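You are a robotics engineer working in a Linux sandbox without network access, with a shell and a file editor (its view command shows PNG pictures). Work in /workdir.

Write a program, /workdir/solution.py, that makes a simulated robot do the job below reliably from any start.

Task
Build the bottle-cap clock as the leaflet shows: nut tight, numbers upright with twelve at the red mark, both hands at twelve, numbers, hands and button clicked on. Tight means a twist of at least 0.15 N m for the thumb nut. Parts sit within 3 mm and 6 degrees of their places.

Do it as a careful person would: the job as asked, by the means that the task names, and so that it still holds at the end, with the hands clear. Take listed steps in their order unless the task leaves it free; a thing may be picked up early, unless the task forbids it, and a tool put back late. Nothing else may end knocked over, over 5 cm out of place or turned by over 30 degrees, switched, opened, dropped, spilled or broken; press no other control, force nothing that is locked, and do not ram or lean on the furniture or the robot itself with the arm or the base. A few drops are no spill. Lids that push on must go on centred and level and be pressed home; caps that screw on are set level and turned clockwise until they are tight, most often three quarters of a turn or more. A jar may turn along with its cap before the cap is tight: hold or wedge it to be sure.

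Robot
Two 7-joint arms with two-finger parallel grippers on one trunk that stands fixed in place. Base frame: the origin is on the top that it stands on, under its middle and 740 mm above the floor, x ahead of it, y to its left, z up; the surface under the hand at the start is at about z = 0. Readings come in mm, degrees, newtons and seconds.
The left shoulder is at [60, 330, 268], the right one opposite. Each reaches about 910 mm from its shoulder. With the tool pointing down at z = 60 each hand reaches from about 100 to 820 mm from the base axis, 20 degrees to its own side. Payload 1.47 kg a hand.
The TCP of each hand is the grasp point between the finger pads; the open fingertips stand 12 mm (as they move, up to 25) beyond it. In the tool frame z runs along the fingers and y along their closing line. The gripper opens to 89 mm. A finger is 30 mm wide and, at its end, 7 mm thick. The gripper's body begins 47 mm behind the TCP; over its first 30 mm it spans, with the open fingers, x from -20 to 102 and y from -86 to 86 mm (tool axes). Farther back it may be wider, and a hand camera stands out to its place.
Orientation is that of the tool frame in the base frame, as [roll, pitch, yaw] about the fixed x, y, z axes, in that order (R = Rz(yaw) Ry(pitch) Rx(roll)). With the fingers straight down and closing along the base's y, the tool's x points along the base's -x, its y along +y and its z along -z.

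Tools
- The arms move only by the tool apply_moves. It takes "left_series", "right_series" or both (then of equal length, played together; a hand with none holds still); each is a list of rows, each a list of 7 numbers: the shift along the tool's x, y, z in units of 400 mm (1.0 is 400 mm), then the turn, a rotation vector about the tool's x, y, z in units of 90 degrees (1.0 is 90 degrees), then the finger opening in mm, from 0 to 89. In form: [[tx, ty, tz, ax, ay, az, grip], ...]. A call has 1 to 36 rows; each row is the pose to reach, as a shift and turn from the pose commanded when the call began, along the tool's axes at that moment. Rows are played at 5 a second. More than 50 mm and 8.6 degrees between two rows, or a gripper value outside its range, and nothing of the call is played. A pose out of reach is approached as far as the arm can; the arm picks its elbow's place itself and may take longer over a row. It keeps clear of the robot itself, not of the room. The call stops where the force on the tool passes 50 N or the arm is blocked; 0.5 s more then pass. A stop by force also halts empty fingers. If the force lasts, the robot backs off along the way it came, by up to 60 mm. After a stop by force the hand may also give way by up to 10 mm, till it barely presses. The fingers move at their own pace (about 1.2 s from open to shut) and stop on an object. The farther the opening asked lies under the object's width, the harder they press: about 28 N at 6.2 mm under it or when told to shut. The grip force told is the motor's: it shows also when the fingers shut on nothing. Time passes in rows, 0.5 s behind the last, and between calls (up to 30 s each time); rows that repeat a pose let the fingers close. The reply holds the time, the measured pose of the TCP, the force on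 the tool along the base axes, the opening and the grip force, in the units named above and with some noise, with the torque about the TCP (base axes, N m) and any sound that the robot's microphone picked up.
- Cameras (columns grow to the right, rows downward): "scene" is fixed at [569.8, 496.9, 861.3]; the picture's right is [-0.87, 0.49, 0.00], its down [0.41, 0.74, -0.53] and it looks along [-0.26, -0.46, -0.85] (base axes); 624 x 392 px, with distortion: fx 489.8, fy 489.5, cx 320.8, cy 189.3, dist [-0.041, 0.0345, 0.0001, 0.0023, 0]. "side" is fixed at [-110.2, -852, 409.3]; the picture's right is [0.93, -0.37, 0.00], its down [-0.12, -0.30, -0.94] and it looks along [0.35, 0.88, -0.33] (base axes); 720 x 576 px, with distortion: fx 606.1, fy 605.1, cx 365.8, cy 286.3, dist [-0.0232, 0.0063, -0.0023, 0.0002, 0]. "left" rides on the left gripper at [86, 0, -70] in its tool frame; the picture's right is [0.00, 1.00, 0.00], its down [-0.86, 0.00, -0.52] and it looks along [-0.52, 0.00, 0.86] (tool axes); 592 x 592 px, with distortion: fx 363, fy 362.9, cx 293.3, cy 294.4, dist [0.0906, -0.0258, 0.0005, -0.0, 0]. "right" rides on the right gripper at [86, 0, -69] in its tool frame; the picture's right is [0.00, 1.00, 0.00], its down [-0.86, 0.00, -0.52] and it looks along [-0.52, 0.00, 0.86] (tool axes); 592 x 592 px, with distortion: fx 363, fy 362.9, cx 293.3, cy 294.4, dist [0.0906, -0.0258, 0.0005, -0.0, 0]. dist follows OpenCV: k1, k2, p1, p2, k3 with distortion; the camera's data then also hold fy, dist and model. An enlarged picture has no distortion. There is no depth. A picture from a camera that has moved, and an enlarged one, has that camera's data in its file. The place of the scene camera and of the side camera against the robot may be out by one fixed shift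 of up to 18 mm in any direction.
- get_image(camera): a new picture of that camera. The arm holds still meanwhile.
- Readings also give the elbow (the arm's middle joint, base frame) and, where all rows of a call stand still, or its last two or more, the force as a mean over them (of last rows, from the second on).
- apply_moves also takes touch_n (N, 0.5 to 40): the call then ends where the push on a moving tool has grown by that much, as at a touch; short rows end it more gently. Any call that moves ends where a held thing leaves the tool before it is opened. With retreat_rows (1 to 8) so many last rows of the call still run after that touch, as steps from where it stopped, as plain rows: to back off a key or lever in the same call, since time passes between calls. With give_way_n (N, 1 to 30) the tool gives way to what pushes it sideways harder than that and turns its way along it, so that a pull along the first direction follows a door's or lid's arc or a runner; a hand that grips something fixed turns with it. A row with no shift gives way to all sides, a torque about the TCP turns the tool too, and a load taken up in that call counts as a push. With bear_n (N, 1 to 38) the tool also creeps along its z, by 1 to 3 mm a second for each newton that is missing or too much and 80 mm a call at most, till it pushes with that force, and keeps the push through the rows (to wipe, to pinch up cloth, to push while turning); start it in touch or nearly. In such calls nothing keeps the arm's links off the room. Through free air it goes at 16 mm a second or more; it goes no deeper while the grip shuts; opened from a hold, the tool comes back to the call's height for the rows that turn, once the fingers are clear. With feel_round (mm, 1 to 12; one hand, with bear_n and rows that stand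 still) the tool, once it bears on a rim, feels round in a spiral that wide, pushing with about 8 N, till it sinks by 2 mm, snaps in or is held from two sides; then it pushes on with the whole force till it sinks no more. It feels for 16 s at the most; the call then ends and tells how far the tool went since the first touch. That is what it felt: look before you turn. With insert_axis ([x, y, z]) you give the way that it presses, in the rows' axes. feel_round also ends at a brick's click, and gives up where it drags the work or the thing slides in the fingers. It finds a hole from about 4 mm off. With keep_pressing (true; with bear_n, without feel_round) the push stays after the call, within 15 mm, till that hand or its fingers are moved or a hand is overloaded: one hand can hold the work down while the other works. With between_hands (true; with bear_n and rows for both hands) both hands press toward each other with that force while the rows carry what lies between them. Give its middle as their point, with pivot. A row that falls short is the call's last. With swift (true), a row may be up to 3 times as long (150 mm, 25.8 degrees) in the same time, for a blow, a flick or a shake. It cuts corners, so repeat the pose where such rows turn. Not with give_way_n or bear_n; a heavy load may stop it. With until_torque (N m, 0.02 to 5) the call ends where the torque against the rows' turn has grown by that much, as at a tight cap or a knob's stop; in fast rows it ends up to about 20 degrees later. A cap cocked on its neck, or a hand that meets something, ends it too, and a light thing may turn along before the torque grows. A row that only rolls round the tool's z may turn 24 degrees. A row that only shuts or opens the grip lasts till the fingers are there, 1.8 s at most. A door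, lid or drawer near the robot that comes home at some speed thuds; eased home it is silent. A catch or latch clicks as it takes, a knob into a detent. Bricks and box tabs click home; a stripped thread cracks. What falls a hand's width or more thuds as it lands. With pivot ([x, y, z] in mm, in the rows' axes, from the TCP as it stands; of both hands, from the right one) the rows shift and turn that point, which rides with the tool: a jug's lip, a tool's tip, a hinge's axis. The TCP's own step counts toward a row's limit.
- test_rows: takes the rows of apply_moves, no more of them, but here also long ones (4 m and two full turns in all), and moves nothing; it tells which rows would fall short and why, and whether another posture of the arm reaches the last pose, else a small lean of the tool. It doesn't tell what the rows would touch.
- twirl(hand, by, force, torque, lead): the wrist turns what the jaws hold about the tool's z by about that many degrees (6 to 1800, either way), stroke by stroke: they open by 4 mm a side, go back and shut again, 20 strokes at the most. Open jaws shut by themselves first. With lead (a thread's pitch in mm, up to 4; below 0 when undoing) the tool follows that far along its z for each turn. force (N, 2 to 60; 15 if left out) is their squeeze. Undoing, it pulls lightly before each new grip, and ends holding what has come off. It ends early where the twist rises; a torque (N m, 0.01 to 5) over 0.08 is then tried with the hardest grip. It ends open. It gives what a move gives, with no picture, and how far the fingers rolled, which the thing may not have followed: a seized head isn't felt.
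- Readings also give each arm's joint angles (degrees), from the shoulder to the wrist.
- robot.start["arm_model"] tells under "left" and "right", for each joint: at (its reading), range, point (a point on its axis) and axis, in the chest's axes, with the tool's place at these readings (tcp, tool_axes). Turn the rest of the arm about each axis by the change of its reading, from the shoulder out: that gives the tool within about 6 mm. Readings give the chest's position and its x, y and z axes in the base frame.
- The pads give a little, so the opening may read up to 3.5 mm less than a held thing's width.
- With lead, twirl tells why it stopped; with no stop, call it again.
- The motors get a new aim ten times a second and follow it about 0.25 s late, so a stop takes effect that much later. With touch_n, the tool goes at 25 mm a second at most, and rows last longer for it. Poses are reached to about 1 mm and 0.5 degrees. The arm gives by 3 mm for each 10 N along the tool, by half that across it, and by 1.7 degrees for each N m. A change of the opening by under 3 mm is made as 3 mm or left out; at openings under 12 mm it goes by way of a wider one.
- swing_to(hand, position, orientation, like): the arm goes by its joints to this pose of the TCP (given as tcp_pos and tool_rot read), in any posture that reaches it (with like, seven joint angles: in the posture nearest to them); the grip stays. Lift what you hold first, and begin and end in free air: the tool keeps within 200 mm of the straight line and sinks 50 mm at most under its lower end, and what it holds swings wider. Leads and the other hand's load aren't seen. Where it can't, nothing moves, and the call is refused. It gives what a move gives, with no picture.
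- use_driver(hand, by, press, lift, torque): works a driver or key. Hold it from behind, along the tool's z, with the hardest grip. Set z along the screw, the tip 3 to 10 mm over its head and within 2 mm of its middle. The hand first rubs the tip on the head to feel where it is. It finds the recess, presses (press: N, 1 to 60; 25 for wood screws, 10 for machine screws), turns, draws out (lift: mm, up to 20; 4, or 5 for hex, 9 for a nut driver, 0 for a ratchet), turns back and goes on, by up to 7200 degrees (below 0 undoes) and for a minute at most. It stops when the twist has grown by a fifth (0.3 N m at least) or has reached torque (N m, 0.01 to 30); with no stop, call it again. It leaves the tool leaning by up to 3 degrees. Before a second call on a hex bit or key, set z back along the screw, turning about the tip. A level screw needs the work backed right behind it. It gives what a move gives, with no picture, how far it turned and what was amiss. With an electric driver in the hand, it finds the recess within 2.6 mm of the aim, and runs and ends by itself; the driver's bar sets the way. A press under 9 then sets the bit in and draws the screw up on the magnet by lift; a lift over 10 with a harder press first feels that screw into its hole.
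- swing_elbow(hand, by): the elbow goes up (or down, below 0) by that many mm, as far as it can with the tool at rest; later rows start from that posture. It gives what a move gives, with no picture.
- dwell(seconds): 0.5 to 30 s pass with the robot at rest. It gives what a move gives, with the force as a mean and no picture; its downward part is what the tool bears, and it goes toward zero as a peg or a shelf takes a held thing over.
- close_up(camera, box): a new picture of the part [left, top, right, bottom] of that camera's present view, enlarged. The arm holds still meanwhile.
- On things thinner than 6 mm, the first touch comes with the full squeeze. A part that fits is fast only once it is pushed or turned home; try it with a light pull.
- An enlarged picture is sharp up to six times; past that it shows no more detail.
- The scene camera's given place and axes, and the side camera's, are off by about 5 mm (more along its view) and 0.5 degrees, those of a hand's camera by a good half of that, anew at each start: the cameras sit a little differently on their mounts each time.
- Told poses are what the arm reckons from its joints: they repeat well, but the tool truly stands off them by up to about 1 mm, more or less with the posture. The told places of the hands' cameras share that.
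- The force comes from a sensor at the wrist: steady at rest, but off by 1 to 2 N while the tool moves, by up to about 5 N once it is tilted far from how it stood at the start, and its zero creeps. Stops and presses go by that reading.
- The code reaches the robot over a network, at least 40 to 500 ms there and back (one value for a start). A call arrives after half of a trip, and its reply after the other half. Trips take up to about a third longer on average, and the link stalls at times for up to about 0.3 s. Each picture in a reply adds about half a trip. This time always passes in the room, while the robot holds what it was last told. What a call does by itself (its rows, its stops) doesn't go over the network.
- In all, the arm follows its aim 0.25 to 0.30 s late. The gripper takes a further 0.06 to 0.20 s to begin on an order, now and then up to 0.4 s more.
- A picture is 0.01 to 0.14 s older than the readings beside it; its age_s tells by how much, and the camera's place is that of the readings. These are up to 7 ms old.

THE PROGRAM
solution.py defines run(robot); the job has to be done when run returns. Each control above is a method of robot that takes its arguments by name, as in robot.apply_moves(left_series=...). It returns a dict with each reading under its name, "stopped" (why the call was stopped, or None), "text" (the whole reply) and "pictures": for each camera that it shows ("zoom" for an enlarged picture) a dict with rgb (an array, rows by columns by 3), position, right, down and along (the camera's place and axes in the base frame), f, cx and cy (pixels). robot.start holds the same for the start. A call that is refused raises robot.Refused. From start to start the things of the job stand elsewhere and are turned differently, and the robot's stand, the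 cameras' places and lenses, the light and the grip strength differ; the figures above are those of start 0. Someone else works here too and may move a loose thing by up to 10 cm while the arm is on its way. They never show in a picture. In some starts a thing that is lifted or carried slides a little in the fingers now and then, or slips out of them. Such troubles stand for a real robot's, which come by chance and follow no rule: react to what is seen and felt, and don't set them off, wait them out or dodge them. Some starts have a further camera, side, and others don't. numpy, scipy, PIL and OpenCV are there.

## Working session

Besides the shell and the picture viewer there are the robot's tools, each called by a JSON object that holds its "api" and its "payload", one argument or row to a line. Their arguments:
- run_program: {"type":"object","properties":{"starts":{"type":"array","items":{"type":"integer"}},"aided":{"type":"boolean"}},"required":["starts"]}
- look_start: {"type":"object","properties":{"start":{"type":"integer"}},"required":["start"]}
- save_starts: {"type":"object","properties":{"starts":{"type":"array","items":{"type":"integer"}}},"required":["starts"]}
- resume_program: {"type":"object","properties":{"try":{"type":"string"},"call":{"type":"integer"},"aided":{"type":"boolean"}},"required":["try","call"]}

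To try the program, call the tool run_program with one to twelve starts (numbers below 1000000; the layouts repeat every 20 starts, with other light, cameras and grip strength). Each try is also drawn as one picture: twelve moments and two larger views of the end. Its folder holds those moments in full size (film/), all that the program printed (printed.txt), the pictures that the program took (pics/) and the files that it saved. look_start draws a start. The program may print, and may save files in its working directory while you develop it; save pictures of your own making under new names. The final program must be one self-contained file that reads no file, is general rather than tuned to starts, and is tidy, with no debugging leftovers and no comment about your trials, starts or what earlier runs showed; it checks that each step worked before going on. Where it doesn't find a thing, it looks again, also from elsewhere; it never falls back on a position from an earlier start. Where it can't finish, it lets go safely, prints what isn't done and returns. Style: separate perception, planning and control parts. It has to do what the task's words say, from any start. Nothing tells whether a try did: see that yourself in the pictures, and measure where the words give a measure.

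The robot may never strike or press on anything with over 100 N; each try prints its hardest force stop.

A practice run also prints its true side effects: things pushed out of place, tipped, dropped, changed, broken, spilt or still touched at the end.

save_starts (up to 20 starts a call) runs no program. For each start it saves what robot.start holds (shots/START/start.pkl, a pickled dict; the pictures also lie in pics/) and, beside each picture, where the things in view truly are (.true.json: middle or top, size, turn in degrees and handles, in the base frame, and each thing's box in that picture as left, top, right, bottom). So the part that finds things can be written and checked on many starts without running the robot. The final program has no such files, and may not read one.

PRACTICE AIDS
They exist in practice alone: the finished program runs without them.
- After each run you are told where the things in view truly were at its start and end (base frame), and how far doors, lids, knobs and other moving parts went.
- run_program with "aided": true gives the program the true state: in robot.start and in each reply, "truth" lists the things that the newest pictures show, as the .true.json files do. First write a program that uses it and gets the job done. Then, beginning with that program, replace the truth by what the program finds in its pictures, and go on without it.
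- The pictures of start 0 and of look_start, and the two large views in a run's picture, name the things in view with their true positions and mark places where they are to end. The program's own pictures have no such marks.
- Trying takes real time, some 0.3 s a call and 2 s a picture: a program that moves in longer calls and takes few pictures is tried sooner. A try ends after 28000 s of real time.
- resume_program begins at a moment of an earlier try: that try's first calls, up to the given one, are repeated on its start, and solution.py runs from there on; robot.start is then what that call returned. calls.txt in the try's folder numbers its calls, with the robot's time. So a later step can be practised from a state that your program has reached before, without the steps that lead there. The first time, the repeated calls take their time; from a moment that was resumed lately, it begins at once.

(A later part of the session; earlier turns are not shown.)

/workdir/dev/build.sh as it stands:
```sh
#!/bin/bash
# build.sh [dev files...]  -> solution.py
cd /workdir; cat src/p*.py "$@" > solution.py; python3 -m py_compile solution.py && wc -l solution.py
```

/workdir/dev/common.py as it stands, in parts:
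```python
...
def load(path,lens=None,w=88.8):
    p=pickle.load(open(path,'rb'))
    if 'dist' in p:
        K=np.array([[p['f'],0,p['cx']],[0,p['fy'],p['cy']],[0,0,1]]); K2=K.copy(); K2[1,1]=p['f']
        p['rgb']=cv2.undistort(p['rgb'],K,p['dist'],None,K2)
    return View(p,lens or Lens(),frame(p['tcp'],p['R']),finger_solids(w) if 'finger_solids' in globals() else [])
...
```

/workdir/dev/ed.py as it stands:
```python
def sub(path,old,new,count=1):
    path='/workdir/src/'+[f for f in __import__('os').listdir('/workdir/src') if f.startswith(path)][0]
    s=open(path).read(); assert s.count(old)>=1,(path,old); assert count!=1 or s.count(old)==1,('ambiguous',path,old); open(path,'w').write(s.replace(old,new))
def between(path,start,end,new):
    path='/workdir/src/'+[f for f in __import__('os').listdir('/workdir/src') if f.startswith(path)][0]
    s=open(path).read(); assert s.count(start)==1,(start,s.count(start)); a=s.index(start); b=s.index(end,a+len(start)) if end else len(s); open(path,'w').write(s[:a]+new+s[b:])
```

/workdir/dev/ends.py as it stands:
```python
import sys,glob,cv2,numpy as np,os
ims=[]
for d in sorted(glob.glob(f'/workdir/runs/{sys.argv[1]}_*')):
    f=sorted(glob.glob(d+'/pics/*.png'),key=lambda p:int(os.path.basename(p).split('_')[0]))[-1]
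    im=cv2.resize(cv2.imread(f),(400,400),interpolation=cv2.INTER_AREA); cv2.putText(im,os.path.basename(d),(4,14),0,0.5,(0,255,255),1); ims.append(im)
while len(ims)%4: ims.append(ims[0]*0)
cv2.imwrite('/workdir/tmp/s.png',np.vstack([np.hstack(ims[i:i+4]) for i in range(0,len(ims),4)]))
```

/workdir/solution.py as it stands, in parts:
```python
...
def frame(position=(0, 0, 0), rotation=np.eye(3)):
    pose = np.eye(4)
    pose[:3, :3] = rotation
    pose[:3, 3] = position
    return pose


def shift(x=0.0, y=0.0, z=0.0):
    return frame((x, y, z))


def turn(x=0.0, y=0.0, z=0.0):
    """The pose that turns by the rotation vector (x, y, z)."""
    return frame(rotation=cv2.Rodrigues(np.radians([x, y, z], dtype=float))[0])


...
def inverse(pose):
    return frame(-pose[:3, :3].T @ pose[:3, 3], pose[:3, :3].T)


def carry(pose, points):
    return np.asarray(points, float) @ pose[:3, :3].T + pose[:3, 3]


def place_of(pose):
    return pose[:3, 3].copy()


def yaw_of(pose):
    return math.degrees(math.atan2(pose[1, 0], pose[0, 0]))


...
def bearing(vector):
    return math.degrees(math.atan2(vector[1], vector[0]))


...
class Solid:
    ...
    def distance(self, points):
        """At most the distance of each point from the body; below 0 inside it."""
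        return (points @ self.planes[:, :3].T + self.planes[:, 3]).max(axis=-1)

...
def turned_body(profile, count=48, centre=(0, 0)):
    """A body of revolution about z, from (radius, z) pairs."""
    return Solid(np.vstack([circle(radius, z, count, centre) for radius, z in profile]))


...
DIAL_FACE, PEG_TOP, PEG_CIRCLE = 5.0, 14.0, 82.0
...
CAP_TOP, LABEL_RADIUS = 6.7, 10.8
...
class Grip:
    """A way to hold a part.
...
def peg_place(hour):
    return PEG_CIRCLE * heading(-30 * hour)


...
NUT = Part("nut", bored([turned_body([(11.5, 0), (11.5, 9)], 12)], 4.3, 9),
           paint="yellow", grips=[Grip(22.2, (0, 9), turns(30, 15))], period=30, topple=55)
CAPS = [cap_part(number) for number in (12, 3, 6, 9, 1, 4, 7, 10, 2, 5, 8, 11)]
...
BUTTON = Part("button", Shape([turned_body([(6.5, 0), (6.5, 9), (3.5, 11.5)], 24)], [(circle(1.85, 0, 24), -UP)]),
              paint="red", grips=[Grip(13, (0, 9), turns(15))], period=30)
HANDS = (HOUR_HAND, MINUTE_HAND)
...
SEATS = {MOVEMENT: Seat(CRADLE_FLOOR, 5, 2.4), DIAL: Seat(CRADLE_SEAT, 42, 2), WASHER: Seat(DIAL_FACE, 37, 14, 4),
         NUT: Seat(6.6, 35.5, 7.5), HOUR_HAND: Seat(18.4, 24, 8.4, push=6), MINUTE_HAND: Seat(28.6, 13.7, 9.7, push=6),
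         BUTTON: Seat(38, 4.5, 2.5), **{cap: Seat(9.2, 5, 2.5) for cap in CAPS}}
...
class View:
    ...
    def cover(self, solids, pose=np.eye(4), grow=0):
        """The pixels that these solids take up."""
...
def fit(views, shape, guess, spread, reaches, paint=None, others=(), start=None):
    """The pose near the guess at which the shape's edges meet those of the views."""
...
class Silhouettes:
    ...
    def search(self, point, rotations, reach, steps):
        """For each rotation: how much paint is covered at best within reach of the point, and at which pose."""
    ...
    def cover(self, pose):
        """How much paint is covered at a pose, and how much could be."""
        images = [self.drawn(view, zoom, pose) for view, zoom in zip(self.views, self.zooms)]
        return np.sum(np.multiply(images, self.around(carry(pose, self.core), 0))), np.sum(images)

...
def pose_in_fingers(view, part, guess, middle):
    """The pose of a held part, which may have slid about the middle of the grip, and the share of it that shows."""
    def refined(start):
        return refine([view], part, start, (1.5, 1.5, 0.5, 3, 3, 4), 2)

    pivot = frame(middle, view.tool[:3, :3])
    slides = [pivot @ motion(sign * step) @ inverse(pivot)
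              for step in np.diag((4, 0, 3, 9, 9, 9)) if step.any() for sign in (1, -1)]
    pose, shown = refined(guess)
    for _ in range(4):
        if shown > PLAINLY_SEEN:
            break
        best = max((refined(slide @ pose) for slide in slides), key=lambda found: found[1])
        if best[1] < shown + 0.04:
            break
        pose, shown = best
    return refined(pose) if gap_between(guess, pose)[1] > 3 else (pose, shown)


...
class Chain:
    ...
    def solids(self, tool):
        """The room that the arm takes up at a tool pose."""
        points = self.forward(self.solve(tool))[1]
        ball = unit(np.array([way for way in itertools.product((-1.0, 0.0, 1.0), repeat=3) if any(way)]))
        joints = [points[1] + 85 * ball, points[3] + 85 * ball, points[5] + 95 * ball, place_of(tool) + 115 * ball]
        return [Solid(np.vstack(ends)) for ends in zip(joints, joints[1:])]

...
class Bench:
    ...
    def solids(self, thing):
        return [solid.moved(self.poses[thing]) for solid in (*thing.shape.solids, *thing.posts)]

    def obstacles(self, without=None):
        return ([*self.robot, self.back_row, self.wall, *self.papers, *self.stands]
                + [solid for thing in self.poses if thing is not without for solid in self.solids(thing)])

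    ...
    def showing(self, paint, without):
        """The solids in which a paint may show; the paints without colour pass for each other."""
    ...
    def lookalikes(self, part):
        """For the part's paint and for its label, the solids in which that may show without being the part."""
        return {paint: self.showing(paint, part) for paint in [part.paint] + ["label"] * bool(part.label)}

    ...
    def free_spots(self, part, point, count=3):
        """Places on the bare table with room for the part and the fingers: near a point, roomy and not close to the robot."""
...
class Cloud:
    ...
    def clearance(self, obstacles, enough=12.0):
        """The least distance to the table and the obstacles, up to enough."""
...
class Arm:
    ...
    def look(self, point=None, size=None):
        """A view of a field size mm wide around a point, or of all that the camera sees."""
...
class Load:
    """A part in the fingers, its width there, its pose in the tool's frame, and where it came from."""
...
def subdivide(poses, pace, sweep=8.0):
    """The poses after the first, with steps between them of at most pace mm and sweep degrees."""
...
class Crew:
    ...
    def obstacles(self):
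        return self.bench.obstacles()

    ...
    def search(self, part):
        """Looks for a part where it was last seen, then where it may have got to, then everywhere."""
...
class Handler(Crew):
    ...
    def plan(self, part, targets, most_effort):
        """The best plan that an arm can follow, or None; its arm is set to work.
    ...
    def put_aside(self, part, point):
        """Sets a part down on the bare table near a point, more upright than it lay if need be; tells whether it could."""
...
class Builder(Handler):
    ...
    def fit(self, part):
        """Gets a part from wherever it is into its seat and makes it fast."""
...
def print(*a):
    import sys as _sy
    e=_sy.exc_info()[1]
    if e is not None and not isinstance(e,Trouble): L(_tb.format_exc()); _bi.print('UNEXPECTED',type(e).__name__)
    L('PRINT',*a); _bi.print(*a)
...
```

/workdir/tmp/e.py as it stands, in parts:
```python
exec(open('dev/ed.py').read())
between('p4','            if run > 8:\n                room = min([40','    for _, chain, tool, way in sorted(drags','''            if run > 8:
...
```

```bash
cd /workdir; dev/build.sh; python3 - <<'E'
import ast,re,collections,io,tokenize
s=open('/workdir/solution.py').read(); t=ast.parse(s)
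names=collections.Counter(tok.string for tok in tokenize.generate_tokens(io.StringIO(s).readline) if tok.type==tokenize.NAME)
defs=[]
for n in ast.walk(t):
    if isinstance(n,(ast.FunctionDef,ast.ClassDef)): defs.append(n.name)
    if isinstance(n,(ast.Import,ast.ImportFrom)): defs+= [(a.asname or a.name) for a in n.names]
for n in t.body:
    if isinstance(n,ast.Assign): defs+=[x.id for tg in n.targets for x in ast.walk(tg) if isinstance(x,ast.Name)]
print('unused top-level:',[d for d in defs if names[d]<2 and d!='run'])
for f in ast.walk(t):
    if isinstance(f,ast.FunctionDef):
        stores={x.id for x in ast.walk(f) if isinstance(x,ast.Name) and isinstance(x.ctx,ast.Store)}|{a.arg for a in f.args.args}
        loads={x.id for x in ast.walk(f) if isinstance(x,ast.Name) and isinstance(x.ctx,ast.Load)}
        u=stores-loads-{'_','self'}
        if u: print('unused local',f.name,u)
attrs=collections.Counter(x.attr for x in ast.walk(t) if isinstance(x,ast.Attribute) and isinstance(x.ctx,ast.Load))
print('attrs never read:',{x.attr for x in ast.walk(t) if isinstance(x,ast.Attribute) and isinstance(x.ctx,ast.Store) and not attrs[x.attr]})
L=s.split('\n'); print('longest',max(map(len,L)),'over120',sum(len(l)>120 for l in L))
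print([tok.string for tok in tokenize.generate_tokens(io.StringIO(s).readline) if tok.type==tokenize.COMMENT and '----' not in tok.string])
E
grep -n -E 'open\(|pickle|json|truth|imwrite|import os|print\(' solution.py; awk 'length>120{print NR": "$0}' solution.py
```

```text
2804 solution.py
unused top-level: []
attrs never read: set()
longest 132 over120 31
['# Geometry', '# The shapes of the kit and of the hand', '# The outlines of the digits on the caps: right and up in tenths of a mm.', '# Perception: pictures, colours and the fitting of shapes to edges', '# Below this slope of its rays a camera may see its own gripper.', '# For each paint: log(red / green), log(blue / green), brightness and, where it', '# matters, the sum of both logs; each as the corners of a trapezoid of membership.', "# An upright black face mirrors the table's tint, very dimly.", '# Perception: finding the things of the kit and reading the caps', '# Beyond this x the table holds tall things that are no part of the job.', "# shares of a part's edges", '# Sides that mirror the table make a part seem to float.', '# Shadows count less.', '# Planning: what an arm reaches, what is in the way, and how to take a part', "# A wall may stand this close beyond the table's left end.", '# Control: one arm with its fingers and its camera', '# N at most for each mm that the arm is told to go beyond a touch', '# Control: two arms that take turns, and looking for things with them', "# Rounds of views from high above: the arm, and its camera's x and y.", '# Control: taking a part up, carrying it and putting it down', '# The job: the steps of the leaflet']
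2595:                print(f"Setback: {trouble}.")
2782:                print(f"The {part.name} does not show clearly in the last view.")
2796:        print(f"Giving up: {trouble}.")
2802:            print(f"While clearing the hands: {trouble}.")
2804:    print(f"Not fitted: {', '.join(undone)}." if undone else "The clock is built.")
396:     return [turned_body([(4.0, 16), (4.0, 33.5), (3.0, 35)], 24), turned_body([(2.8, 35), (2.8, 44.3), (2.0, 45.3)], 24),
451:     grips=[Grip(25.8, (DIAL_FACE, 12.4), [frame(peg) @ turn(z=side + bearing(peg)) for peg in PEGS for side in (90, -90)])])
783:         own_poses = [fit([view], shape, pose, (3, 3, 3, 0.5, 0.5, 1), (3.5, 2.5, 1.5, 1, 0.6), None, others) for view in views]
895:     whole = 2.4 * LABEL_RADIUS ** 2 if paint == "label" else sum(solid.hull.area for solid in part.shape.solids[:part.painted]) / 4
943:             doubtful = np.where(shows > 0, [view.cover(known, grow=2) for known in lookalikes.values()], view.cover(others))
977:                          for view, zoom, window, (x, y) in zip(self.views, self.zooms, windows, map(np.transpose, cells)))
989:         return self.search(carry(pose, self.core), [turn(*tweak) @ frame(rotation=pose[:3, :3]) for tweak in tweaks], 4, 4)[0]
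1039:     """The pose of a part within a few mm of the guess, and the share of it that shows; other edges may mislead a first fit."""
1096:             pose = fit(facing, part.label, frame(place_of(guess), start[:3, :3]), spread, (0.7, 0.5, 0.4, 0.3), None, others, start)
1284:         return [solid for solid in self.obstacles(without) if solid.distance(point) < within and solid.high[2] > point[2]]
1303:         return self.solids(DIAL)[1:] + [solid for paint in ("red", "yellow", "teal") for solid in self.showing(paint, without)]
1326:         """A level shift that draws a part out from under anything that it would lift along, such as the rim of a cap."""
1355:         """Places on the bare table with room for the part and the fingers: near a point, roomy and not close to the robot."""
1410:         return next((run for run in runs if self.moved(frame(run * way)).clearance(obstacles, 2) < margin), runs[-1]) - 3
1571:                     options.append((abs(tilt_of(pose) - tilt) / 8 + drop / 3, lean, shift(z=drop) @ pose, most_drop - drop))
1574:                 for cost, _, pose, slack in options[:5] for rank, spot in enumerate(spots) for roll in (0, 90, -90, 150)]
1693:         return max(0.0, *(margin - carry(tool, points)[:, 2].min() for points, margin in ((self.tips, 1), (self.body, 9))))
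1837:         goal = next((goal for goal in goals if "fall short" not in self.rehearse(subdivide([self.aim, goal], pace))), goals[0])
1867:         self.note(self.robot.twirl(hand=self.side, by=by, force=15, torque=torque, lead=math.copysign(THREAD_PITCH, by)))
1878:         ways = routes(self.chain, self.aim, self.angles, goal, cloud, obstacles, low=bool(self.load) and self.load.part is not DIAL)
2142:         pose = fit([view], thing.shape, bench.poses[thing], (2, 2, 0.5, 0.1, 0.1, 0.7), (3, 2, 1.4, 1, 0.6), None, others)
2199:             blobs += [blob for view in views for blob in rims_on_board(view, part, bench.poses[DIAL], bench.on_board(part))]
2236:         views = [arm.look(point, 1.3 * part.size + 55) for arm in self.visit(point, CLOSE_HEIGHT + part.size / 2, (-90, 0, 90))]
2365:         arm.load, self.clicked = Load(part, plan.grip.width, inverse(arm.tool) @ seen, frame(slide + aside) @ seen), False
2418:         """Sets a part down on the bare table near a point, more upright than it lay if need be; tells whether it could."""
2442:                 for other in (NUT, *CAPS, *HANDS, BUTTON) if other in bench.poses and other not in (part, *bench.fitted)}
2443:         if not any(gaps[other] < part.width / 2 + 15 and self.put_aside(other, point) for other in sorted(gaps, key=gaps.get)):
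2489:         yaw = yaw_of(seat) + bearing(peg_place(part.number)) + 90 if part.number else yaw_of(pose @ part.grips[0].holds[0])
2538:         for pose in [load.source] + [frame(spot) @ hanging for spot in self.bench.free_spots(load.part, place_of(arm.tool))]:
2630:         return aside < 2.5 and -2.5 < above < SEATS[part].slack + 1.5 and tilt < 12 and (abs(turned) < 20 or part not in CAPS)
2772:             raise Trouble(f"the {part.name} is {aside:.1f} mm aside, {above:.1f} mm high and turned by {turned:.0f} degrees")
```

```bash
cd /workdir; cp solution.py tmp/before_wrap.py; python3 - <<'E'
exec(open('dev/ed.py').read())
def br(p,head,tail,col):
    sub(p,head+' '+tail,head+'\n'+' '*col+tail)
sub('p1','''    return [turned_body([(4.0, 16), (4.0, 33.5), (3.0, 35)], 24), turned_body([(2.8, 35)''','''    return [turned_body([(4.0, 16), (4.0, 33.5), (3.0, 35)], 24),
            turned_body([(2.8, 35)''')
br('p1','grips=[Grip(25.8, (DIAL_FACE, 12.4),','[frame(peg) @',16)
br('p2','(3.5, 2.5, 1.5, 1, 0.6), None, others)','for view in views]',21)
sub('p3','''whole = 2.4 * LABEL_RADIUS ** 2 if paint == "label" else sum(solid.hull.area for solid in part.shape.solids[:part.painted]) / 4''',
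 '''whole = (2.4 * LABEL_RADIUS ** 2 if paint == "label"
             else sum(solid.hull.area for solid in part.shape.solids[:part.painted]) / 4)''')
br('p3','for known in lookalikes.values()],','view.cover(others))',32)
br('p3','for view, zoom, window, (x, y)','in zip(self.views, self.zooms, windows',25)
br('p3','return self.search(carry(pose, self.core),','[turn(*tweak)',27)
sub('p3','''and the share of it that shows; other edges may mislead a first fit."""''','''and the share of it that shows.

    Other edges may mislead a first fit, so a poor one is tried again from all round.
    """''')
br('p3','start[:3, :3]), spread,','(0.7, 0.5, 0.4, 0.3), None, others, start)',23)
br('p4','return [solid for solid in self.obstacles(without)','if solid.distance(point) < within',16)
br('p4','for paint in ("red", "yellow", "teal")','for solid in self.showing(paint, without)]',40)
sub('p4','A level shift that draws a part out from under anything that it would lift along, such as the rim of a cap.',"A level shift that draws a part out from under anything that it would lift along, such as a cap's rim.")
sub('p4','Places on the bare table with room for the part and the fingers: near a point, roomy and not close to the robot.','Places on the bare table with room for the part and the fingers, near a point and not close to the robot.')
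br('p4','.clearance(obstacles, 2) < margin),','runs[-1]) - 3',20)
br('p4','/ 8 + drop / 3, lean,','shift(z=drop) @ pose, most_drop - drop))',36)
br('p4','for cost, _, pose, slack in options[:5]','for rank, spot in enumerate(spots)',16)
br('p4','*(margin - carry(tool, points)[:, 2].min()','for points, margin in',26)
br('p5','subdivide([self.aim, goal], pace))),','goals[0])',20)
br('p5','force=15, torque=torque,','lead=math.copysign',35)
br('p5','goal, cloud, obstacles,','low=bool(self.load)',22)
br('p6','(2, 2, 0.5, 0.1, 0.1, 0.7),','(3, 2, 1.4, 1, 0.6), None, others)',19)
br('p6','blobs += [blob for view in views','for blob in rims_on_board',22)
br('p6','views = [arm.look(point, 1.3 * part.size + 55)','for arm in self.visit',17)
sub('p7','''        arm.load, self.clicked = Load(part, plan.grip.width, inverse(arm.tool) @ seen, frame(slide + aside) @ seen), False
''','''        arm.load = Load(part, plan.grip.width, inverse(arm.tool) @ seen, frame(slide + aside) @ seen)
        self.clicked = False
''')
sub('p7','Sets a part down on the bare table near a point, more upright than it lay if need be; tells whether it could.','Sets a part on the bare table near a point, more upright than it lay if need be; tells whether it could.')
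br('p7','for other in (NUT, *CAPS, *HANDS, BUTTON)','if other in bench.poses and other not in',16)
br('p7','and self.put_aside(other, point)','for other in sorted(gaps',19)
sub('p7','''        yaw = yaw_of(seat) + bearing(peg_place(part.number)) + 90 if part.number else yaw_of(pose @ part.grips[0].holds[0])
''','''        yaw = (yaw_of(seat) + bearing(peg_place(part.number)) + 90 if part.number
               else yaw_of(pose @ part.grips[0].holds[0]))
''')
sub('p7','''        for pose in [load.source] + [frame(spot) @ hanging for spot in self.bench.free_spots(load.part, place_of(arm.tool))]:
''','''        spots = self.bench.free_spots(load.part, place_of(arm.tool))
        for pose in [load.source] + [frame(spot) @ hanging for spot in spots]:
''')
sub('p8','''        return aside < 2.5 and -2.5 < above < SEATS[part].slack + 1.5 and tilt < 12 and (abs(turned) < 20 or part not in CAPS)
''','''        return (aside < 2.5 and -2.5 < above < SEATS[part].slack + 1.5 and tilt < 12
                and (abs(turned) < 20 or part not in CAPS))
''')
sub('p8','''{above:.1f} mm high and turned by {turned:.0f} degrees")''','''{above:.1f} mm high "
                          f"and turned by {turned:.0f} degrees")''')
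E
dev/build.sh; awk 'length>120{print NR": "$0}' solution.py; python3 - <<'E'
import ast,difflib
a,b=[ast.unparse(ast.parse(open(f).read())).split('\n') for f in ('/workdir/tmp/before_wrap.py','/workdir/solution.py')]
print('\n'.join(l[:170] for l in difflib.unified_diff(a,b,n=0,lineterm='') if not l.startswith('@@')))
E
cp -r src src_v12; md5sum solution.py
```

```text
2834 solution.py
--- 
+++ 
-    """The pose of a part within a few mm of the guess, and the share of it that shows; other edges may mislead a first fit."""
+    """The pose of a part within a few mm of the guess, and the share of it that shows.
+
+    Other edges may mislead a first fit, so a poor one is tried again from all round.
+    """
-        """A level shift that draws a part out from under anything that it would lift along, such as the rim of a cap."""
+        """A level shift that draws a part out from under anything that it would lift along, such as a cap's rim."""
-        """Places on the bare table with room for the part and the fingers: near a point, roomy and not close to the robot."""
+        """Places on the bare table with room for the part and the fingers, near a point and not close to the robot."""
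-        arm.load, self.clicked = (Load(part, plan.grip.width, inverse(arm.tool) @ seen, frame(slide + aside) @ seen), False)
+        arm.load = Load(part, plan.grip.width, inverse(arm.tool) @ seen, frame(slide + aside) @ seen)
+        self.clicked = False
-        """Sets a part down on the bare table near a point, more upright than it lay if need be; tells whether it could."""
+        """Sets a part on the bare table near a point, more upright than it lay if need be; tells whether it could."""
-        for pose in [load.source] + [frame(spot) @ hanging for spot in self.bench.free_spots(load.part, place_of(arm.tool))]:
+        spots = self.bench.free_spots(load.part, place_of(arm.tool))
+        for pose in [load.source] + [frame(spot) @ hanging for spot in spots]:
190e02d23fa2cb8ff67b78a22bf15714  solution.py
```

{"api": "run_program", "payload": {
  "starts": [216,217,218,219,220,221,222,223,224,225,226,227]
}}

```text
start 216: the program ran to its end; ended at 1375 s after 758 calls; force stops 0; side effects: none; picture: runs/069_start216/film.png
truly, at the start (base frame, mm): clock movement middle [61.0, 224.0, 29.0], turned -62.0 degrees; clock face board middle [430.0, 442.0, 42.0], turned -71.0 degrees; steel washer middle [444.0, -82.0, 21.0], turned -90.0 degrees; number cap middle [237.0, -83.0, 26.0], turned -97.0 degrees; number cap middle [220.0, -132.0, 26.0], turned -134.0 degrees; number cap middle [203.0, -181.0, 26.0], turned -104.0 degrees; number cap middle [186.0, -231.0, 26.0], turned -79.0 degrees; number cap middle [286.0, -100.0, 26.0], turned -119.0 degrees; number cap middle [269.0, -149.0, 26.0], turned -91.0 degrees; number cap middle [252.0, -198.0, 26.0], turned -141.0 degrees; number cap middle [235.0, -248.0, 26.0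], turned -101.0 degrees; number cap middle [335.0, -117.0, 26.0], turned -124.0 degrees; number cap middle [318.0, -166.0, 26.0], turned -85.0 degrees; number cap middle [301.0, -215.0, 26.0], turned -115.0 degrees; number cap middle [284.0, -264.0, 26.0], turned -74.0 degrees; thumb nut middle [575.0, -153.0, 5.0], turned 10.0 degrees
truly, at the end (base frame, mm): clock movement middle [357.0, 100.0, 41.0], turned -91.0 degrees; clock face board middle [344.0, 99.0, 35.0], turned -90.0 degrees; steel washer middle [345.0, 99.0, 34.0], turned -76.0 degrees; number cap middle [273.0, 140.0, 40.0], turned -90.0 degrees; number cap middle [385.0, 28.0, 40.0], turned -90.0 degrees; number cap middle [415.0, 140.0, 40.0], turned -90.0 degrees; number cap middle [303.0, 28.0, 40.0], turned -90.0 degrees; number cap middle [344.0, 181.0, 40.0], turned -90.0 degrees; number cap middle [426.0, 99.0, 40.0], turned -90.0 degrees; number cap middle [273.0, 58.0, 40.0], turned -90.0 degrees; number cap middle [415.0, 58.0, 40.0], turned -90.0 degrees; number cap middle [344.0, 17.0, 40.0], turned -90.0 degrees; number cap middle [385.0, 170.0, 40.0], turned -90.0 degrees; number cap middle [262.0, 99.0, 40.0], turned -90.0 degrees; number cap middle [303.0, 170.0, 40.0], turned -90.0 degrees; thumb nut middle [345.0, 100.0, 39.0], turned 161.0 degrees
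The clock is built.

start 217: the program ran to its end; ended at 1347 s after 789 calls; force stops 0; side effects: none; picture: runs/069_start217/film.png
truly, at the start (base frame, mm): clock movement middle [84.0, 169.0, 29.0], turned -20.0 degrees; clock face board middle [391.0, 311.0, 42.0], turned -83.0 degrees; steel washer middle [429.0, -113.0, 21.0], turned -96.0 degrees; number cap middle [154.0, -47.0, 26.0], turned -86.0 degrees; number cap middle [147.0, -98.0, 26.0], turned -123.0 degrees; number cap middle [140.0, -150.0, 26.0], turned -93.0 degrees; number cap middle [133.0, -201.0, 26.0], turned -68.0 degrees; number cap middle [206.0, -54.0, 26.0], turned -108.0 degrees; number cap middle [198.0, -106.0, 26.0], turned -80.0 degrees; number cap middle [191.0, -157.0, 26.0], turned -130.0 degrees; number cap middle [184.0, -209.0, 26.0], turned -90.0 degrees; number cap middle [257.0, -61.0, 26.0], turned -113.0 degrees; number cap middle [250.0, -113.0, 26.0], turned -74.0 degrees; number cap middle [243.0, -164.0, 26.0], turned -104.0 degrees; number cap middle [236.0, -216.0, 26.0], turned -63.0 degrees; thumb nut middle [495.0, -200.0, 11.0], turned -115.0 degrees
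truly, at the end (base frame, mm): clock face board middle [344.0, 100.0, 35.0], turned -90.0 degrees; steel washer middle [345.0, 100.0, 34.0], turned -75.0 degrees; number cap middle [273.0, 141.0, 40.0], turned -90.0 degrees; number cap middle [385.0, 29.0, 40.0], turned -90.0 degrees; number cap middle [415.0, 141.0, 40.0], turned -90.0 degrees; number cap middle [303.0, 29.0, 40.0], turned -89.0 degrees; number cap middle [344.0, 182.0, 40.0], turned -90.0 degrees; number cap middle [426.0, 100.0, 40.0], turned -90.0 degrees; number cap middle [273.0, 59.0, 40.0], turned -90.0 degrees; number cap middle [415.0, 59.0, 40.0], turned -90.0 degrees; number cap middle [344.0, 18.0, 40.0], turned -90.0 degrees; number cap middle [385.0, 171.0, 40.0], turned -90.0 degrees; number cap middle [262.0, 100.0, 40.0], turned -90.0 degrees; number cap middle [303.0, 171.0, 40.0], turned -90.0 degrees; thumb nut middle [345.0, 100.0, 39.0], turned -172.0 degrees; hour hand middle [364.0, 100.0, 51.0], turned -90.0 degrees
The clock is built.

start 218: the program ran to its end; ended at 1378 s after 705 calls; force stops 0; side effects: none; picture: runs/069_start218/film.png
truly, at the start (base frame, mm): clock movement middle [122.0, 27.0, 29.0], turned -28.0 degrees; clock face board middle [413.0, 239.0, 42.0], turned -109.0 degrees; steel washer middle [446.0, -190.0, 21.0], turned -90.0 degrees; number cap middle [231.0, -220.0, 26.0], turned -89.0 degrees; number cap middle [221.0, -271.0, 26.0], turned -126.0 degrees; number cap middle [212.0, -322.0, 26.0], turned -96.0 degrees; number cap middle [202.0, -373.0, 26.0], turned -71.0 degrees; number cap middle [282.0, -229.0, 26.0], turned -111.0 degrees; number cap middle [273.0, -280.0, 26.0], turned -83.0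 degrees; number cap middle [263.0, -331.0, 26.0], turned -133.0 degrees; number cap middle [254.0, -383.0, 26.0], turned -93.0 degrees; number cap middle [333.0, -239.0, 26.0], turned -116.0 degrees; number cap middle [324.0, -290.0, 26.0], turned -77.0 degrees; number cap middle [314.0, -341.0, 26.0], turned -107.0 degrees; number cap middle [305.0, -392.0, 26.0], turned -66.0 degrees; thumb nut middle [492.0, -255.0, 15.0], turned -33.0 degrees
truly, at the end (base frame, mm): clock movement middle [357.0, 0.0, 41.0], turned -91.0 degrees; clock face board middle [346.0, 1.0, 35.0], turned -90.0 degrees; steel washer middle [346.0, 0.0, 34.0], turned -51.0 degrees; number cap middle [275.0, 42.0, 40.0], turned -91.0 degrees; number cap middle [387.0, -70.0, 40.0], turned -90.0 degrees; number cap middle [417.0, 42.0, 40.0], turned -90.0 degrees; number cap middle [305.0, -70.0, 40.0], turned -90.0 degrees; number cap middle [346.0, 83.0, 40.0], turned -90.0 degrees; number cap middle [428.0, 0.0, 40.0], turned -91.0 degrees; number cap middle [275.0, -40.0, 40.0], turned -90.0 degrees; number cap middle [417.0, -40.0, 40.0], turned -90.0 degrees; number cap middle [346.0, -81.0, 40.0], turned -90.0 degrees; number cap middle [387.0, 72.0, 40.0], turned -90.0 degrees; number cap middle [264.0, 1.0, 40.0], turned -90.0 degrees; number cap middle [305.0, 72.0, 40.0], turned -90.0 degrees; thumb nut middle [345.0, 0.0, 39.0], turned -24.0 degrees
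The clock is built.

start 219: the program ran to its end; ended at 1228 s after 745 calls; force stops 0; side effects: none; picture: runs/069_start219/film.png
truly, at the start (base frame, mm): clock movement middle [76.0, 137.0, 29.0], turned -49.0 degrees; clock face board middle [371.0, 254.0, 42.0], turned -78.0 degrees; steel washer middle [445.0, -290.0, 21.0], turned -90.0 degrees; number cap middle [193.0, -360.0, 26.0], turned -48.0 degrees; number cap middle [219.0, -405.0, 26.0], turned -85.0 degrees; number cap middle [245.0, -450.0, 26.0], turned -55.0 degrees; number cap middle [271.0, -495.0, 26.0], turned -30.0 degrees; number cap middle [238.0, -334.0, 26.0], turned -70.0 degrees; number cap middle [264.0, -379.0, 26.0], turned -42.0 degrees; number cap middle [290.0, -424.0, 26.0], turned -92.0 degrees; number cap middle [316.0, -469.0, 26.0], turned -52.0 degrees; number cap middle [283.0, -308.0, 26.0], turned -75.0 degrees; number cap middle [309.0, -353.0, 26.0], turned -36.0 degrees; number cap middle [335.0, -398.0, 26.0], turned -66.0 degrees; number cap middle [361.0, -443.0, 26.0], turned -25.0 degrees; thumb nut middle [558.0, -313.0, 5.0], turned -77.0 degrees
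truly, at the end (base frame, mm): clock movement middle [356.0, -100.0, 41.0], turned -90.0 degrees; clock face board middle [345.0, -100.0, 35.0], turned -90.0 degrees; steel washer middle [344.0, -100.0, 34.0], turned -75.0 degrees; number cap middle [273.0, -59.0, 40.0], turned -90.0 degrees; number cap middle [385.0, -171.0, 40.0], turned -90.0 degrees; number cap middle [416.0, -59.0, 40.0], turned -91.0 degrees; number cap middle [303.0, -171.0, 40.0], turned -90.0 degrees; number cap middle [345.0, -18.0, 40.0], turned -91.0 degrees; number cap middle [427.0, -100.0, 40.0], turned -90.0 degrees; number cap middle [273.0, -141.0, 40.0], turned -90.0 degrees; number cap middle [416.0, -141.0, 40.0], turned -90.0 degrees; number cap middle [344.0, -182.0, 40.0], turned -90.0 degrees; number cap middle [386.0, -29.0, 40.0], turned -90.0 degrees; number cap middle [263.0, -100.0, 40.0], turned -90.0 degrees; number cap middle [304.0, -29.0, 40.0], turned -89.0 degrees; thumb nut middle [344.0, -100.0, 39.0], turned 34.0 degrees
Setback: the right arm was stopped in row 7 (right hand): the held thing left the tool.
The clock is built.

start 220: the program ran to its end; ended at 1916 s after 998 calls; force stops 0; side effects: none; picture: runs/069_start220/film.png
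truly, at the start (base frame, mm): clock movement middle [99.0, 153.0, 29.0], turned -100.0 degrees; clock face board middle [394.0, 296.0, 42.0], turned -98.0 degrees; steel washer middle [445.0, -140.0, 21.0], turned -90.0 degrees; number cap middle [184.0, -188.0, 26.0], turned -58.0 degrees; number cap middle [202.0, -236.0, 26.0], turned -95.0 degrees; number cap middle [220.0, -285.0, 26.0], turned -65.0 degrees; number cap middle [238.0, -334.0, 26.0], turned -40.0 degrees; number cap middle [233.0, -169.0, 26.0], turned -80.0 degrees; number cap middle [251.0, -218.0, 26.0], turned -52.0 degrees; number cap middle [269.0, -267.0, 26.0], turned -102.0 degrees; number cap middle [287.0, -316.0, 26.0], turned -62.0 degrees; number cap middle [281.0, -151.0, 26.0], turned -85.0 degrees; number cap middle [300.0, -200.0, 26.0], turned -46.0 degrees; number cap middle [318.0, -249.0, 26.0], turned -76.0 degrees; number cap middle [336.0, -297.0, 26.0], turned -35.0 degrees; thumb nut middle [525.0, -51.0, 5.0], turned -140.0 degrees
truly, at the end (base frame, mm): clock movement middle [357.0, 50.0, 41.0], turned -91.0 degrees; clock face board middle [344.0, 50.0, 35.0], turned -90.0 degrees; steel washer middle [344.0, 50.0, 34.0], turned -21.0 degrees; number cap middle [273.0, 90.0, 40.0], turned -90.0 degrees; number cap middle [386.0, -21.0, 40.0], turned -90.0 degrees; number cap middle [415.0, 91.0, 40.0], turned -90.0 degrees; number cap middle [304.0, -22.0, 40.0], turned -90.0 degrees; number cap middle [344.0, 132.0, 40.0], turned -90.0 degrees; number cap middle [426.0, 50.0, 40.0], turned -90.0 degrees; number cap middle [273.0, 8.0, 40.0], turned -90.0 degrees; number cap middle [415.0, 9.0, 40.0], turned -90.0 degrees; number cap middle [345.0, -32.0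, 40.0], turned -90.0 degrees; number cap middle [385.0, 121.0, 40.0], turned -89.0 degrees; number cap middle [262.0, 49.0, 40.0], turned -90.0 degrees; number cap middle [303.0, 120.0, 40.0], turned -90.0 degrees; thumb nut middle [345.0, 50.0, 39.0], turned 157.0 degrees
Setback: the right arm was stopped in row 11 (right hand): the held thing left the tool.
Setback: the nut is no longer where it was.
Setback: the cap 1 catches above its seat.
Setback: the right arm was stopped in row 11 (right hand): the held thing left the tool.
Setback: the hour hand is no longer where it was.
The clock is built.

start 221: the program ran to its end; ended at 1300 s after 739 calls; force stops 0; side effects: none; picture: runs/069_start221/film.png
truly, at the start (base frame, mm): clock movement middle [188.0, 215.0, 29.0], turned 120.0 degrees; clock face board middle [396.0, 296.0, 42.0], turned -64.0 degrees; steel washer middle [419.0, -177.0, 21.0], turned -93.0 degrees; number cap middle [202.0, -202.0, 26.0], turned -75.0 degrees; number cap middle [205.0, -254.0, 26.0], turned -112.0 degrees; number cap middle [209.0, -306.0, 26.0], turned -82.0 degrees; number cap middle [212.0, -358.0, 26.0], turned -57.0 degrees; number cap middle [254.0, -199.0, 26.0], turned -97.0 degrees; number cap middle [257.0, -251.0, 26.0], turned -69.0 degrees; number cap middle [260.0, -303.0, 26.0], turned -119.0 degrees; number cap middle [264.0, -355.0, 26.0], turned -79.0 degrees; number cap middle [306.0, -196.0, 26.0], turned -102.0 degrees; number cap middle [309.0, -248.0, 26.0], turned -63.0 degrees; number cap middle [312.0, -300.0, 26.0], turned -93.0 degrees; number cap middle [315.0, -352.0, 26.0], turned -52.0 degrees; thumb nut middle [478.0, -215.0, 15.0], turned -102.0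 degrees
truly, at the end (base frame, mm): clock movement middle [357.0, 0.0, 41.0], turned -91.0 degrees; clock face board middle [346.0, 1.0, 35.0], turned -90.0 degrees; steel washer middle [345.0, 0.0, 34.0], turned -78.0 degrees; number cap middle [275.0, 42.0, 40.0], turned -90.0 degrees; number cap middle [387.0, -70.0, 40.0], turned -90.0 degrees; number cap middle [417.0, 42.0, 40.0], turned -90.0 degrees; number cap middle [305.0, -70.0, 40.0], turned -90.0 degrees; number cap middle [345.0, 83.0, 40.0], turned -90.0 degrees; number cap middle [428.0, 1.0, 40.0], turned -90.0 degrees; number cap middle [275.0, -40.0, 40.0], turned -90.0 degrees; number cap middle [417.0, -40.0, 40.0], turned -90.0 degrees; number cap middle [346.0, -81.0, 40.0], turned -90.0 degrees; number cap middle [386.0, 72.0, 40.0], turned -90.0 degrees; number cap middle [264.0, 1.0, 40.0], turned -90.0 degrees; number cap middle [304.0, 72.0, 40.0], turned -90.0 degrees; thumb nut middle [345.0, 0.0, 39.0], turned -82.0 degrees
Setback: the left arm was stopped in row 8 (left hand): the held thing left the tool.
The clock is built.

start 222: the program ran to its end; ended at 1496 s after 853 calls; force stops 0; side effects: none; picture: runs/069_start222/film.png
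truly, at the start (base frame, mm): clock movement middle [140.0, 148.0, 29.0], turned 24.0 degrees; clock face board middle [326.0, 283.0, 42.0], turned -89.0 degrees; steel washer middle [411.0, -170.0, 21.0], turned -89.0 degrees; number cap middle [164.0, -215.0, 26.0], turned -62.0 degrees; number cap middle [178.0, -265.0, 26.0], turned -99.0 degrees; number cap middle [193.0, -315.0, 26.0], turned -69.0 degrees; number cap middle [207.0, -365.0, 26.0], turned -44.0 degrees; number cap middle [214.0, -201.0, 26.0], turned -84.0 degrees; number cap middle [228.0, -251.0, 26.0], turned -56.0 degrees; number cap middle [243.0, -301.0, 26.0], turned -106.0 degrees; number cap middle [257.0, -351.0, 26.0], turned -66.0 degrees; number cap middle [264.0, -186.0, 26.0], turned -89.0 degrees; number cap middle [278.0, -236.0, 26.0], turned -50.0 degrees; number cap middle [293.0, -287.0, 26.0], turned -80.0 degrees; number cap middle [307.0, -337.0, 26.0], turned -39.0 degrees; thumb nut middle [477.0, -228.0, 15.0], turned 104.0 degrees
truly, at the end (base frame, mm): clock movement middle [358.0, 0.0, 41.0], turned -90.0 degrees; clock face board middle [345.0, 0.0, 35.0], turned -90.0 degrees; steel washer middle [345.0, 0.0, 34.0], turned -69.0 degrees; number cap middle [274.0, 41.0, 40.0], turned -90.0 degrees; number cap middle [387.0, -70.0, 40.0], turned -90.0 degrees; number cap middle [416.0, 42.0, 40.0], turned -90.0 degrees; number cap middle [305.0, -71.0, 40.0], turned -90.0 degrees; number cap middle [344.0, 82.0, 40.0], turned -90.0 degrees; number cap middle [427.0, 1.0, 40.0], turned -90.0 degrees; number cap middle [274.0, -41.0, 40.0], turned -90.0 degrees; number cap middle [416.0, -40.0, 40.0], turned -90.0 degrees; number cap middle [346.0, -82.0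, 40.0], turned -89.0 degrees; number cap middle [386.0, 72.0, 40.0], turned -90.0 degrees; number cap middle [263.0, 0.0, 40.0], turned -90.0 degrees; number cap middle [304.0, 71.0, 40.0], turned -90.0 degrees; thumb nut middle [346.0, 0.0, 39.0], turned 156.0 degrees
Setback: the right arm was stopped in row 15 (right hand): the held thing left the tool.
Setback: the hour hand is no longer where it was.
The clock is built.

start 223: the program ran to its end; ended at 1377 s after 845 calls; force stops 0; side effects: none; picture: runs/069_start223/film.png
truly, at the start (base frame, mm): clock movement middle [117.0, 162.0, 29.0], turned 140.0 degrees; clock face board middle [390.0, 461.0, 42.0], turned -58.0 degrees; steel washer middle [386.0, -19.0, 21.0], turned -90.0 degrees; number cap middle [108.0, -52.0, 26.0], turned -51.0 degrees; number cap middle [131.0, -98.0, 26.0], turned -88.0 degrees; number cap middle [155.0, -144.0, 26.0], turned -58.0 degrees; number cap middle [179.0, -190.0, 26.0], turned -33.0 degrees; number cap middle [154.0, -28.0, 26.0], turned -73.0 degrees; number cap middle [178.0, -74.0, 26.0], turned -45.0 degrees; number cap middle [201.0, -120.0, 26.0], turned -95.0 degrees; number cap middle [225.0, -167.0, 26.0], turned -55.0 degrees; number cap middle [200.0, -4.0, 26.0], turned -78.0 degrees; number cap middle [224.0, -50.0, 26.0], turned -39.0 degrees; number cap middle [248.0, -97.0, 26.0], turned -69.0 degrees; number cap middle [271.0, -143.0, 26.0], turned -28.0 degrees; thumb nut middle [467.0, -65.0, 11.0], turned -84.0 degrees
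truly, at the end (base frame, mm): clock movement middle [357.0, 149.0, 41.0], turned -91.0 degrees; clock face board middle [344.0, 149.0, 35.0], turned -90.0 degrees; steel washer middle [344.0, 149.0, 34.0], turned -84.0 degrees; number cap middle [273.0, 190.0, 40.0], turned -90.0 degrees; number cap middle [385.0, 78.0, 40.0], turned -90.0 degrees; number cap middle [415.0, 190.0, 40.0], turned -90.0 degrees; number cap middle [303.0, 78.0, 40.0], turned -90.0 degrees; number cap middle [344.0, 231.0, 40.0], turned -90.0 degrees; number cap middle [426.0, 149.0, 40.0], turned -90.0 degrees; number cap middle [273.0, 108.0, 40.0], turned -90.0 degrees; number cap middle [415.0, 108.0, 40.0], turned -90.0 degrees; number cap middle [344.0, 67.0, 40.0], turned -90.0 degrees; number cap middle [385.0, 220.0, 40.0], turned -90.0 degrees; number cap middle [262.0, 149.0, 40.0], turned -90.0 degrees; number cap middle [303.0, 220.0, 40.0], turned -90.0 degrees; thumb nut middle [345.0, 150.0, 39.0], turned -113.0 degrees
Setback: the cap 9 catches above its seat.
Setback: the minute hand is no longer where it was.
The clock is built.

start 224: the program ran to its end; ended at 1385 s after 829 calls; force stops 0; side effects: none; picture: runs/069_start224/film.png
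truly, at the start (base frame, mm): clock movement middle [117.0, 47.0, 29.0], turned -154.0 degrees; clock face board middle [401.0, 387.0, 42.0], turned -114.0 degrees; steel washer middle [457.0, -112.0, 21.0], turned -81.0 degrees; number cap middle [156.0, -54.0, 26.0], turned -82.0 degrees; number cap middle [152.0, -106.0, 26.0], turned -119.0 degrees; number cap middle [149.0, -158.0, 26.0], turned -89.0 degrees; number cap middle [145.0, -210.0, 26.0], turned -64.0 degrees; number cap middle [207.0, -57.0, 26.0], turned -104.0 degrees; number cap middle [204.0, -109.0, 26.0], turned -76.0 degrees; number cap middle [201.0, -161.0, 26.0], turned -126.0 degrees; number cap middle [197.0, -213.0, 26.0], turned -86.0 degrees; number cap middle [259.0, -61.0, 26.0], turned -109.0 degrees; number cap middle [256.0, -113.0, 26.0], turned -70.0 degrees; number cap middle [252.0, -165.0, 26.0], turned -100.0 degrees; number cap middle [249.0, -216.0, 26.0], turned -59.0 degrees; thumb nut middle [520.0, -153.0, 15.0], turned -174.0 degrees
truly, at the end (base frame, mm): clock movement middle [357.0, 100.0, 41.0], turned -91.0 degrees; clock face board middle [344.0, 99.0, 35.0], turned -90.0 degrees; steel washer middle [344.0, 100.0, 34.0], turned -54.0 degrees; number cap middle [273.0, 140.0, 40.0], turned -90.0 degrees; number cap middle [385.0, 28.0, 40.0], turned -90.0 degrees; number cap middle [415.0, 140.0, 40.0], turned -89.0 degrees; number cap middle [303.0, 28.0, 40.0], turned -90.0 degrees; number cap middle [344.0, 181.0, 40.0], turned -90.0 degrees; number cap middle [426.0, 99.0, 40.0], turned -90.0 degrees; number cap middle [273.0, 58.0, 40.0], turned -90.0 degrees; number cap middle [415.0, 58.0, 40.0], turned -90.0 degrees; number cap middle [344.0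, 17.0, 40.0], turned -90.0 degrees; number cap middle [385.0, 170.0, 40.0], turned -90.0 degrees; number cap middle [262.0, 99.0, 40.0], turned -90.0 degrees; number cap middle [303.0, 170.0, 40.0], turned -90.0 degrees; thumb nut middle [345.0, 100.0, 39.0], turned -174.0 degrees
The clock is built.

start 225: the program ran to its end; ended at 1191 s after 685 calls; force stops 0; side effects: none; picture: runs/069_start225/film.png
truly, at the start (base frame, mm): clock movement middle [160.0, 28.0, 29.0], turned 6.0 degrees; clock face board middle [370.0, 182.0, 42.0], turned -103.0 degrees; steel washer middle [408.0, -218.0, 21.0], turned -86.0 degrees; number cap middle [205.0, -221.0, 26.0], turned -85.0 degrees; number cap middle [199.0, -273.0, 26.0], turned -122.0 degrees; number cap middle [193.0, -325.0, 26.0], turned -92.0 degrees; number cap middle [186.0, -376.0, 26.0], turned -67.0 degrees; number cap middle [257.0, -228.0, 26.0], turned -107.0 degrees; number cap middle [251.0, -279.0, 26.0], turned -79.0 degrees; number cap middle [244.0, -331.0, 26.0], turned -129.0 degrees; number cap middle [238.0, -383.0, 26.0], turned -89.0 degrees; number cap middle [309.0, -234.0, 26.0], turned -112.0 degrees; number cap middle [302.0, -286.0, 26.0], turned -73.0 degrees; number cap middle [296.0, -337.0, 26.0], turned -103.0 degrees; number cap middle [289.0, -389.0, 26.0], turned -62.0 degrees; thumb nut middle [477.0, -280.0, 15.0], turned 73.0 degrees
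truly, at the end (base frame, mm): clock movement middle [357.0, -50.0, 41.0], turned -91.0 degrees; clock face board middle [345.0, -51.0, 35.0], turned -90.0 degrees; steel washer middle [344.0, -50.0, 34.0], turned -47.0 degrees; number cap middle [273.0, -10.0, 40.0], turned -90.0 degrees; number cap middle [386.0, -122.0, 40.0], turned -90.0 degrees; number cap middle [415.0, -10.0, 40.0], turned -90.0 degrees; number cap middle [304.0, -122.0, 40.0], turned -90.0 degrees; number cap middle [344.0, 31.0, 40.0], turned -90.0 degrees; number cap middle [427.0, -51.0, 40.0], turned -90.0 degrees; number cap middle [274.0, -92.0, 40.0], turned -90.0 degrees; number cap middle [416.0, -92.0, 40.0], turned -90.0 degrees; number cap middle [345.0, -133.0, 40.0], turned -90.0 degrees; number cap middle [385.0, 20.0, 40.0], turned -90.0 degrees; number cap middle [263.0, -51.0, 40.0], turned -90.0 degrees; number cap middle [303.0, 20.0, 40.0], turned -90.0 degrees; thumb nut middle [345.0, -50.0, 39.0], turned 97.0 degrees
The clock is built.

start 226: the program ran to its end; ended at 1392 s after 843 calls; force stops 0; side effects: none; picture: runs/069_start226/film.png
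truly, at the start (base frame, mm): clock movement middle [206.0, 379.0, 29.0], turned -64.0 degrees; clock face board middle [438.0, 469.0, 42.0], turned -100.0 degrees; steel washer middle [435.0, 31.0, 21.0], turned -90.0 degrees; number cap middle [236.0, 8.0, 26.0], turned -115.0 degrees; number cap middle [205.0, -34.0, 26.0], turned -152.0 degrees; number cap middle [174.0, -75.0, 26.0], turned -122.0 degrees; number cap middle [143.0, -117.0, 26.0], turned -97.0 degrees; number cap middle [278.0, -23.0, 26.0], turned -137.0 degrees; number cap middle [247.0, -65.0, 26.0], turned -109.0 degrees; number cap middle [216.0, -107.0, 26.0], turned -159.0 degrees; number cap middle [185.0, -148.0, 26.0], turned -119.0 degrees; number cap middle [320.0, -54.0, 26.0], turned -142.0 degrees; number cap middle [289.0, -96.0, 26.0], turned -103.0 degrees; number cap middle [258.0, -138.0, 26.0], turned -133.0 degrees; number cap middle [226.0, -179.0, 26.0], turned -92.0 degrees; thumb nut middle [541.0, 68.0, 5.0], turned 162.0 degrees
truly, at the end (base frame, mm): clock movement middle [357.0, 201.0, 41.0], turned -90.0 degrees; clock face board middle [346.0, 201.0, 35.0], turned -90.0 degrees; steel washer middle [346.0, 201.0, 34.0], turned -73.0 degrees; number cap middle [275.0, 242.0, 40.0], turned -90.0 degrees; number cap middle [387.0, 130.0, 40.0], turned -90.0 degrees; number cap middle [417.0, 242.0, 40.0], turned -90.0 degrees; number cap middle [305.0, 130.0, 40.0], turned -90.0 degrees; number cap middle [345.0, 283.0, 40.0], turned -90.0 degrees; number cap middle [428.0, 201.0, 40.0], turned -90.0 degrees; number cap middle [275.0, 160.0, 40.0], turned -90.0 degrees; number cap middle [417.0, 160.0, 40.0], turned -90.0 degrees; number cap middle [346.0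, 119.0, 40.0], turned -90.0 degrees; number cap middle [386.0, 272.0, 40.0], turned -90.0 degrees; number cap middle [264.0, 201.0, 40.0], turned -90.0 degrees; number cap middle [304.0, 272.0, 40.0], turned -90.0 degrees; thumb nut middle [345.0, 201.0, 39.0], turned -140.0 degrees
The clock is built.

start 227: the program ran to its end; ended at 1236 s after 690 calls; force stops 0; side effects: none; picture: runs/069_start227/film.png
truly, at the start (base frame, mm): clock movement middle [107.0, -107.0, 29.0], turned -5.0 degrees; clock face board middle [379.0, -72.0, 42.0], turned -94.0 degrees; steel washer middle [414.0, -515.0, 21.0], turned -91.0 degrees; number cap middle [201.0, -483.0, 26.0], turned -117.0 degrees; number cap middle [168.0, -523.0, 26.0], turned -154.0 degrees; number cap middle [136.0, -564.0, 26.0], turned -124.0 degrees; number cap middle [103.0, -605.0, 26.0], turned -99.0 degrees; number cap middle [241.0, -515.0, 26.0], turned -139.0 degrees; number cap middle [209.0, -556.0, 26.0], turned -111.0 degrees; number cap middle [176.0, -596.0, 26.0], turned -161.0 degrees; number cap middle [144.0, -637.0, 26.0], turned -121.0 degrees; number cap middle [282.0, -547.0, 26.0], turned -144.0 degrees; number cap middle [249.0, -588.0, 26.0], turned -105.0 degrees; number cap middle [217.0, -629.0, 26.0], turned -135.0 degrees; number cap middle [185.0, -669.0, 26.0], turned -94.0 degrees; thumb nut middle [466.0, -539.0, 15.0], turned -161.0 degrees
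truly, at the end (base frame, mm): clock movement middle [357.0, -300.0, 41.0], turned -91.0 degrees; clock face board middle [345.0, -300.0, 35.0], turned -90.0 degrees; steel washer middle [345.0, -300.0, 34.0], turned -53.0 degrees; number cap middle [274.0, -260.0, 40.0], turned -90.0 degrees; number cap middle [386.0, -371.0, 40.0], turned -90.0 degrees; number cap middle [416.0, -259.0, 40.0], turned -90.0 degrees; number cap middle [304.0, -372.0, 40.0], turned -90.0 degrees; number cap middle [344.0, -218.0, 40.0], turned -90.0 degrees; number cap middle [427.0, -300.0, 40.0], turned -90.0 degrees; number cap middle [274.0, -342.0, 40.0], turned -90.0 degrees; number cap middle [416.0, -341.0, 40.0], turned -89.0 degrees; number cap middle [345.0, -382.0, 40.0], turned -90.0 degrees; number cap middle [385.0, -229.0, 40.0], turned -90.0 degrees; number cap middle [263.0, -301.0, 40.0], turned -90.0 degrees; number cap middle [303.0, -230.0, 40.0], turned -90.0 degrees; thumb nut middle [345.0, -300.0, 39.0], turned -144.0 degrees
The clock is built.
```

```bash
cd /workdir; md5sum solution.py; python3 dev/ends.py 069; ls runs/069_start220 runs/069_start220/pics | head -20
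```

```text
190e02d23fa2cb8ff67b78a22bf15714  solution.py
runs/069_start220:
calls.txt
film
film.png
pics
printed.txt
solution.py

runs/069_start220/pics:
000_left.json
000_left.png
000_right.json
000_right.png
000_scene.json
000_scene.png
000_side.json
000_side.png
008_zoom.json
008_zoom.png
009_zoom.json
```

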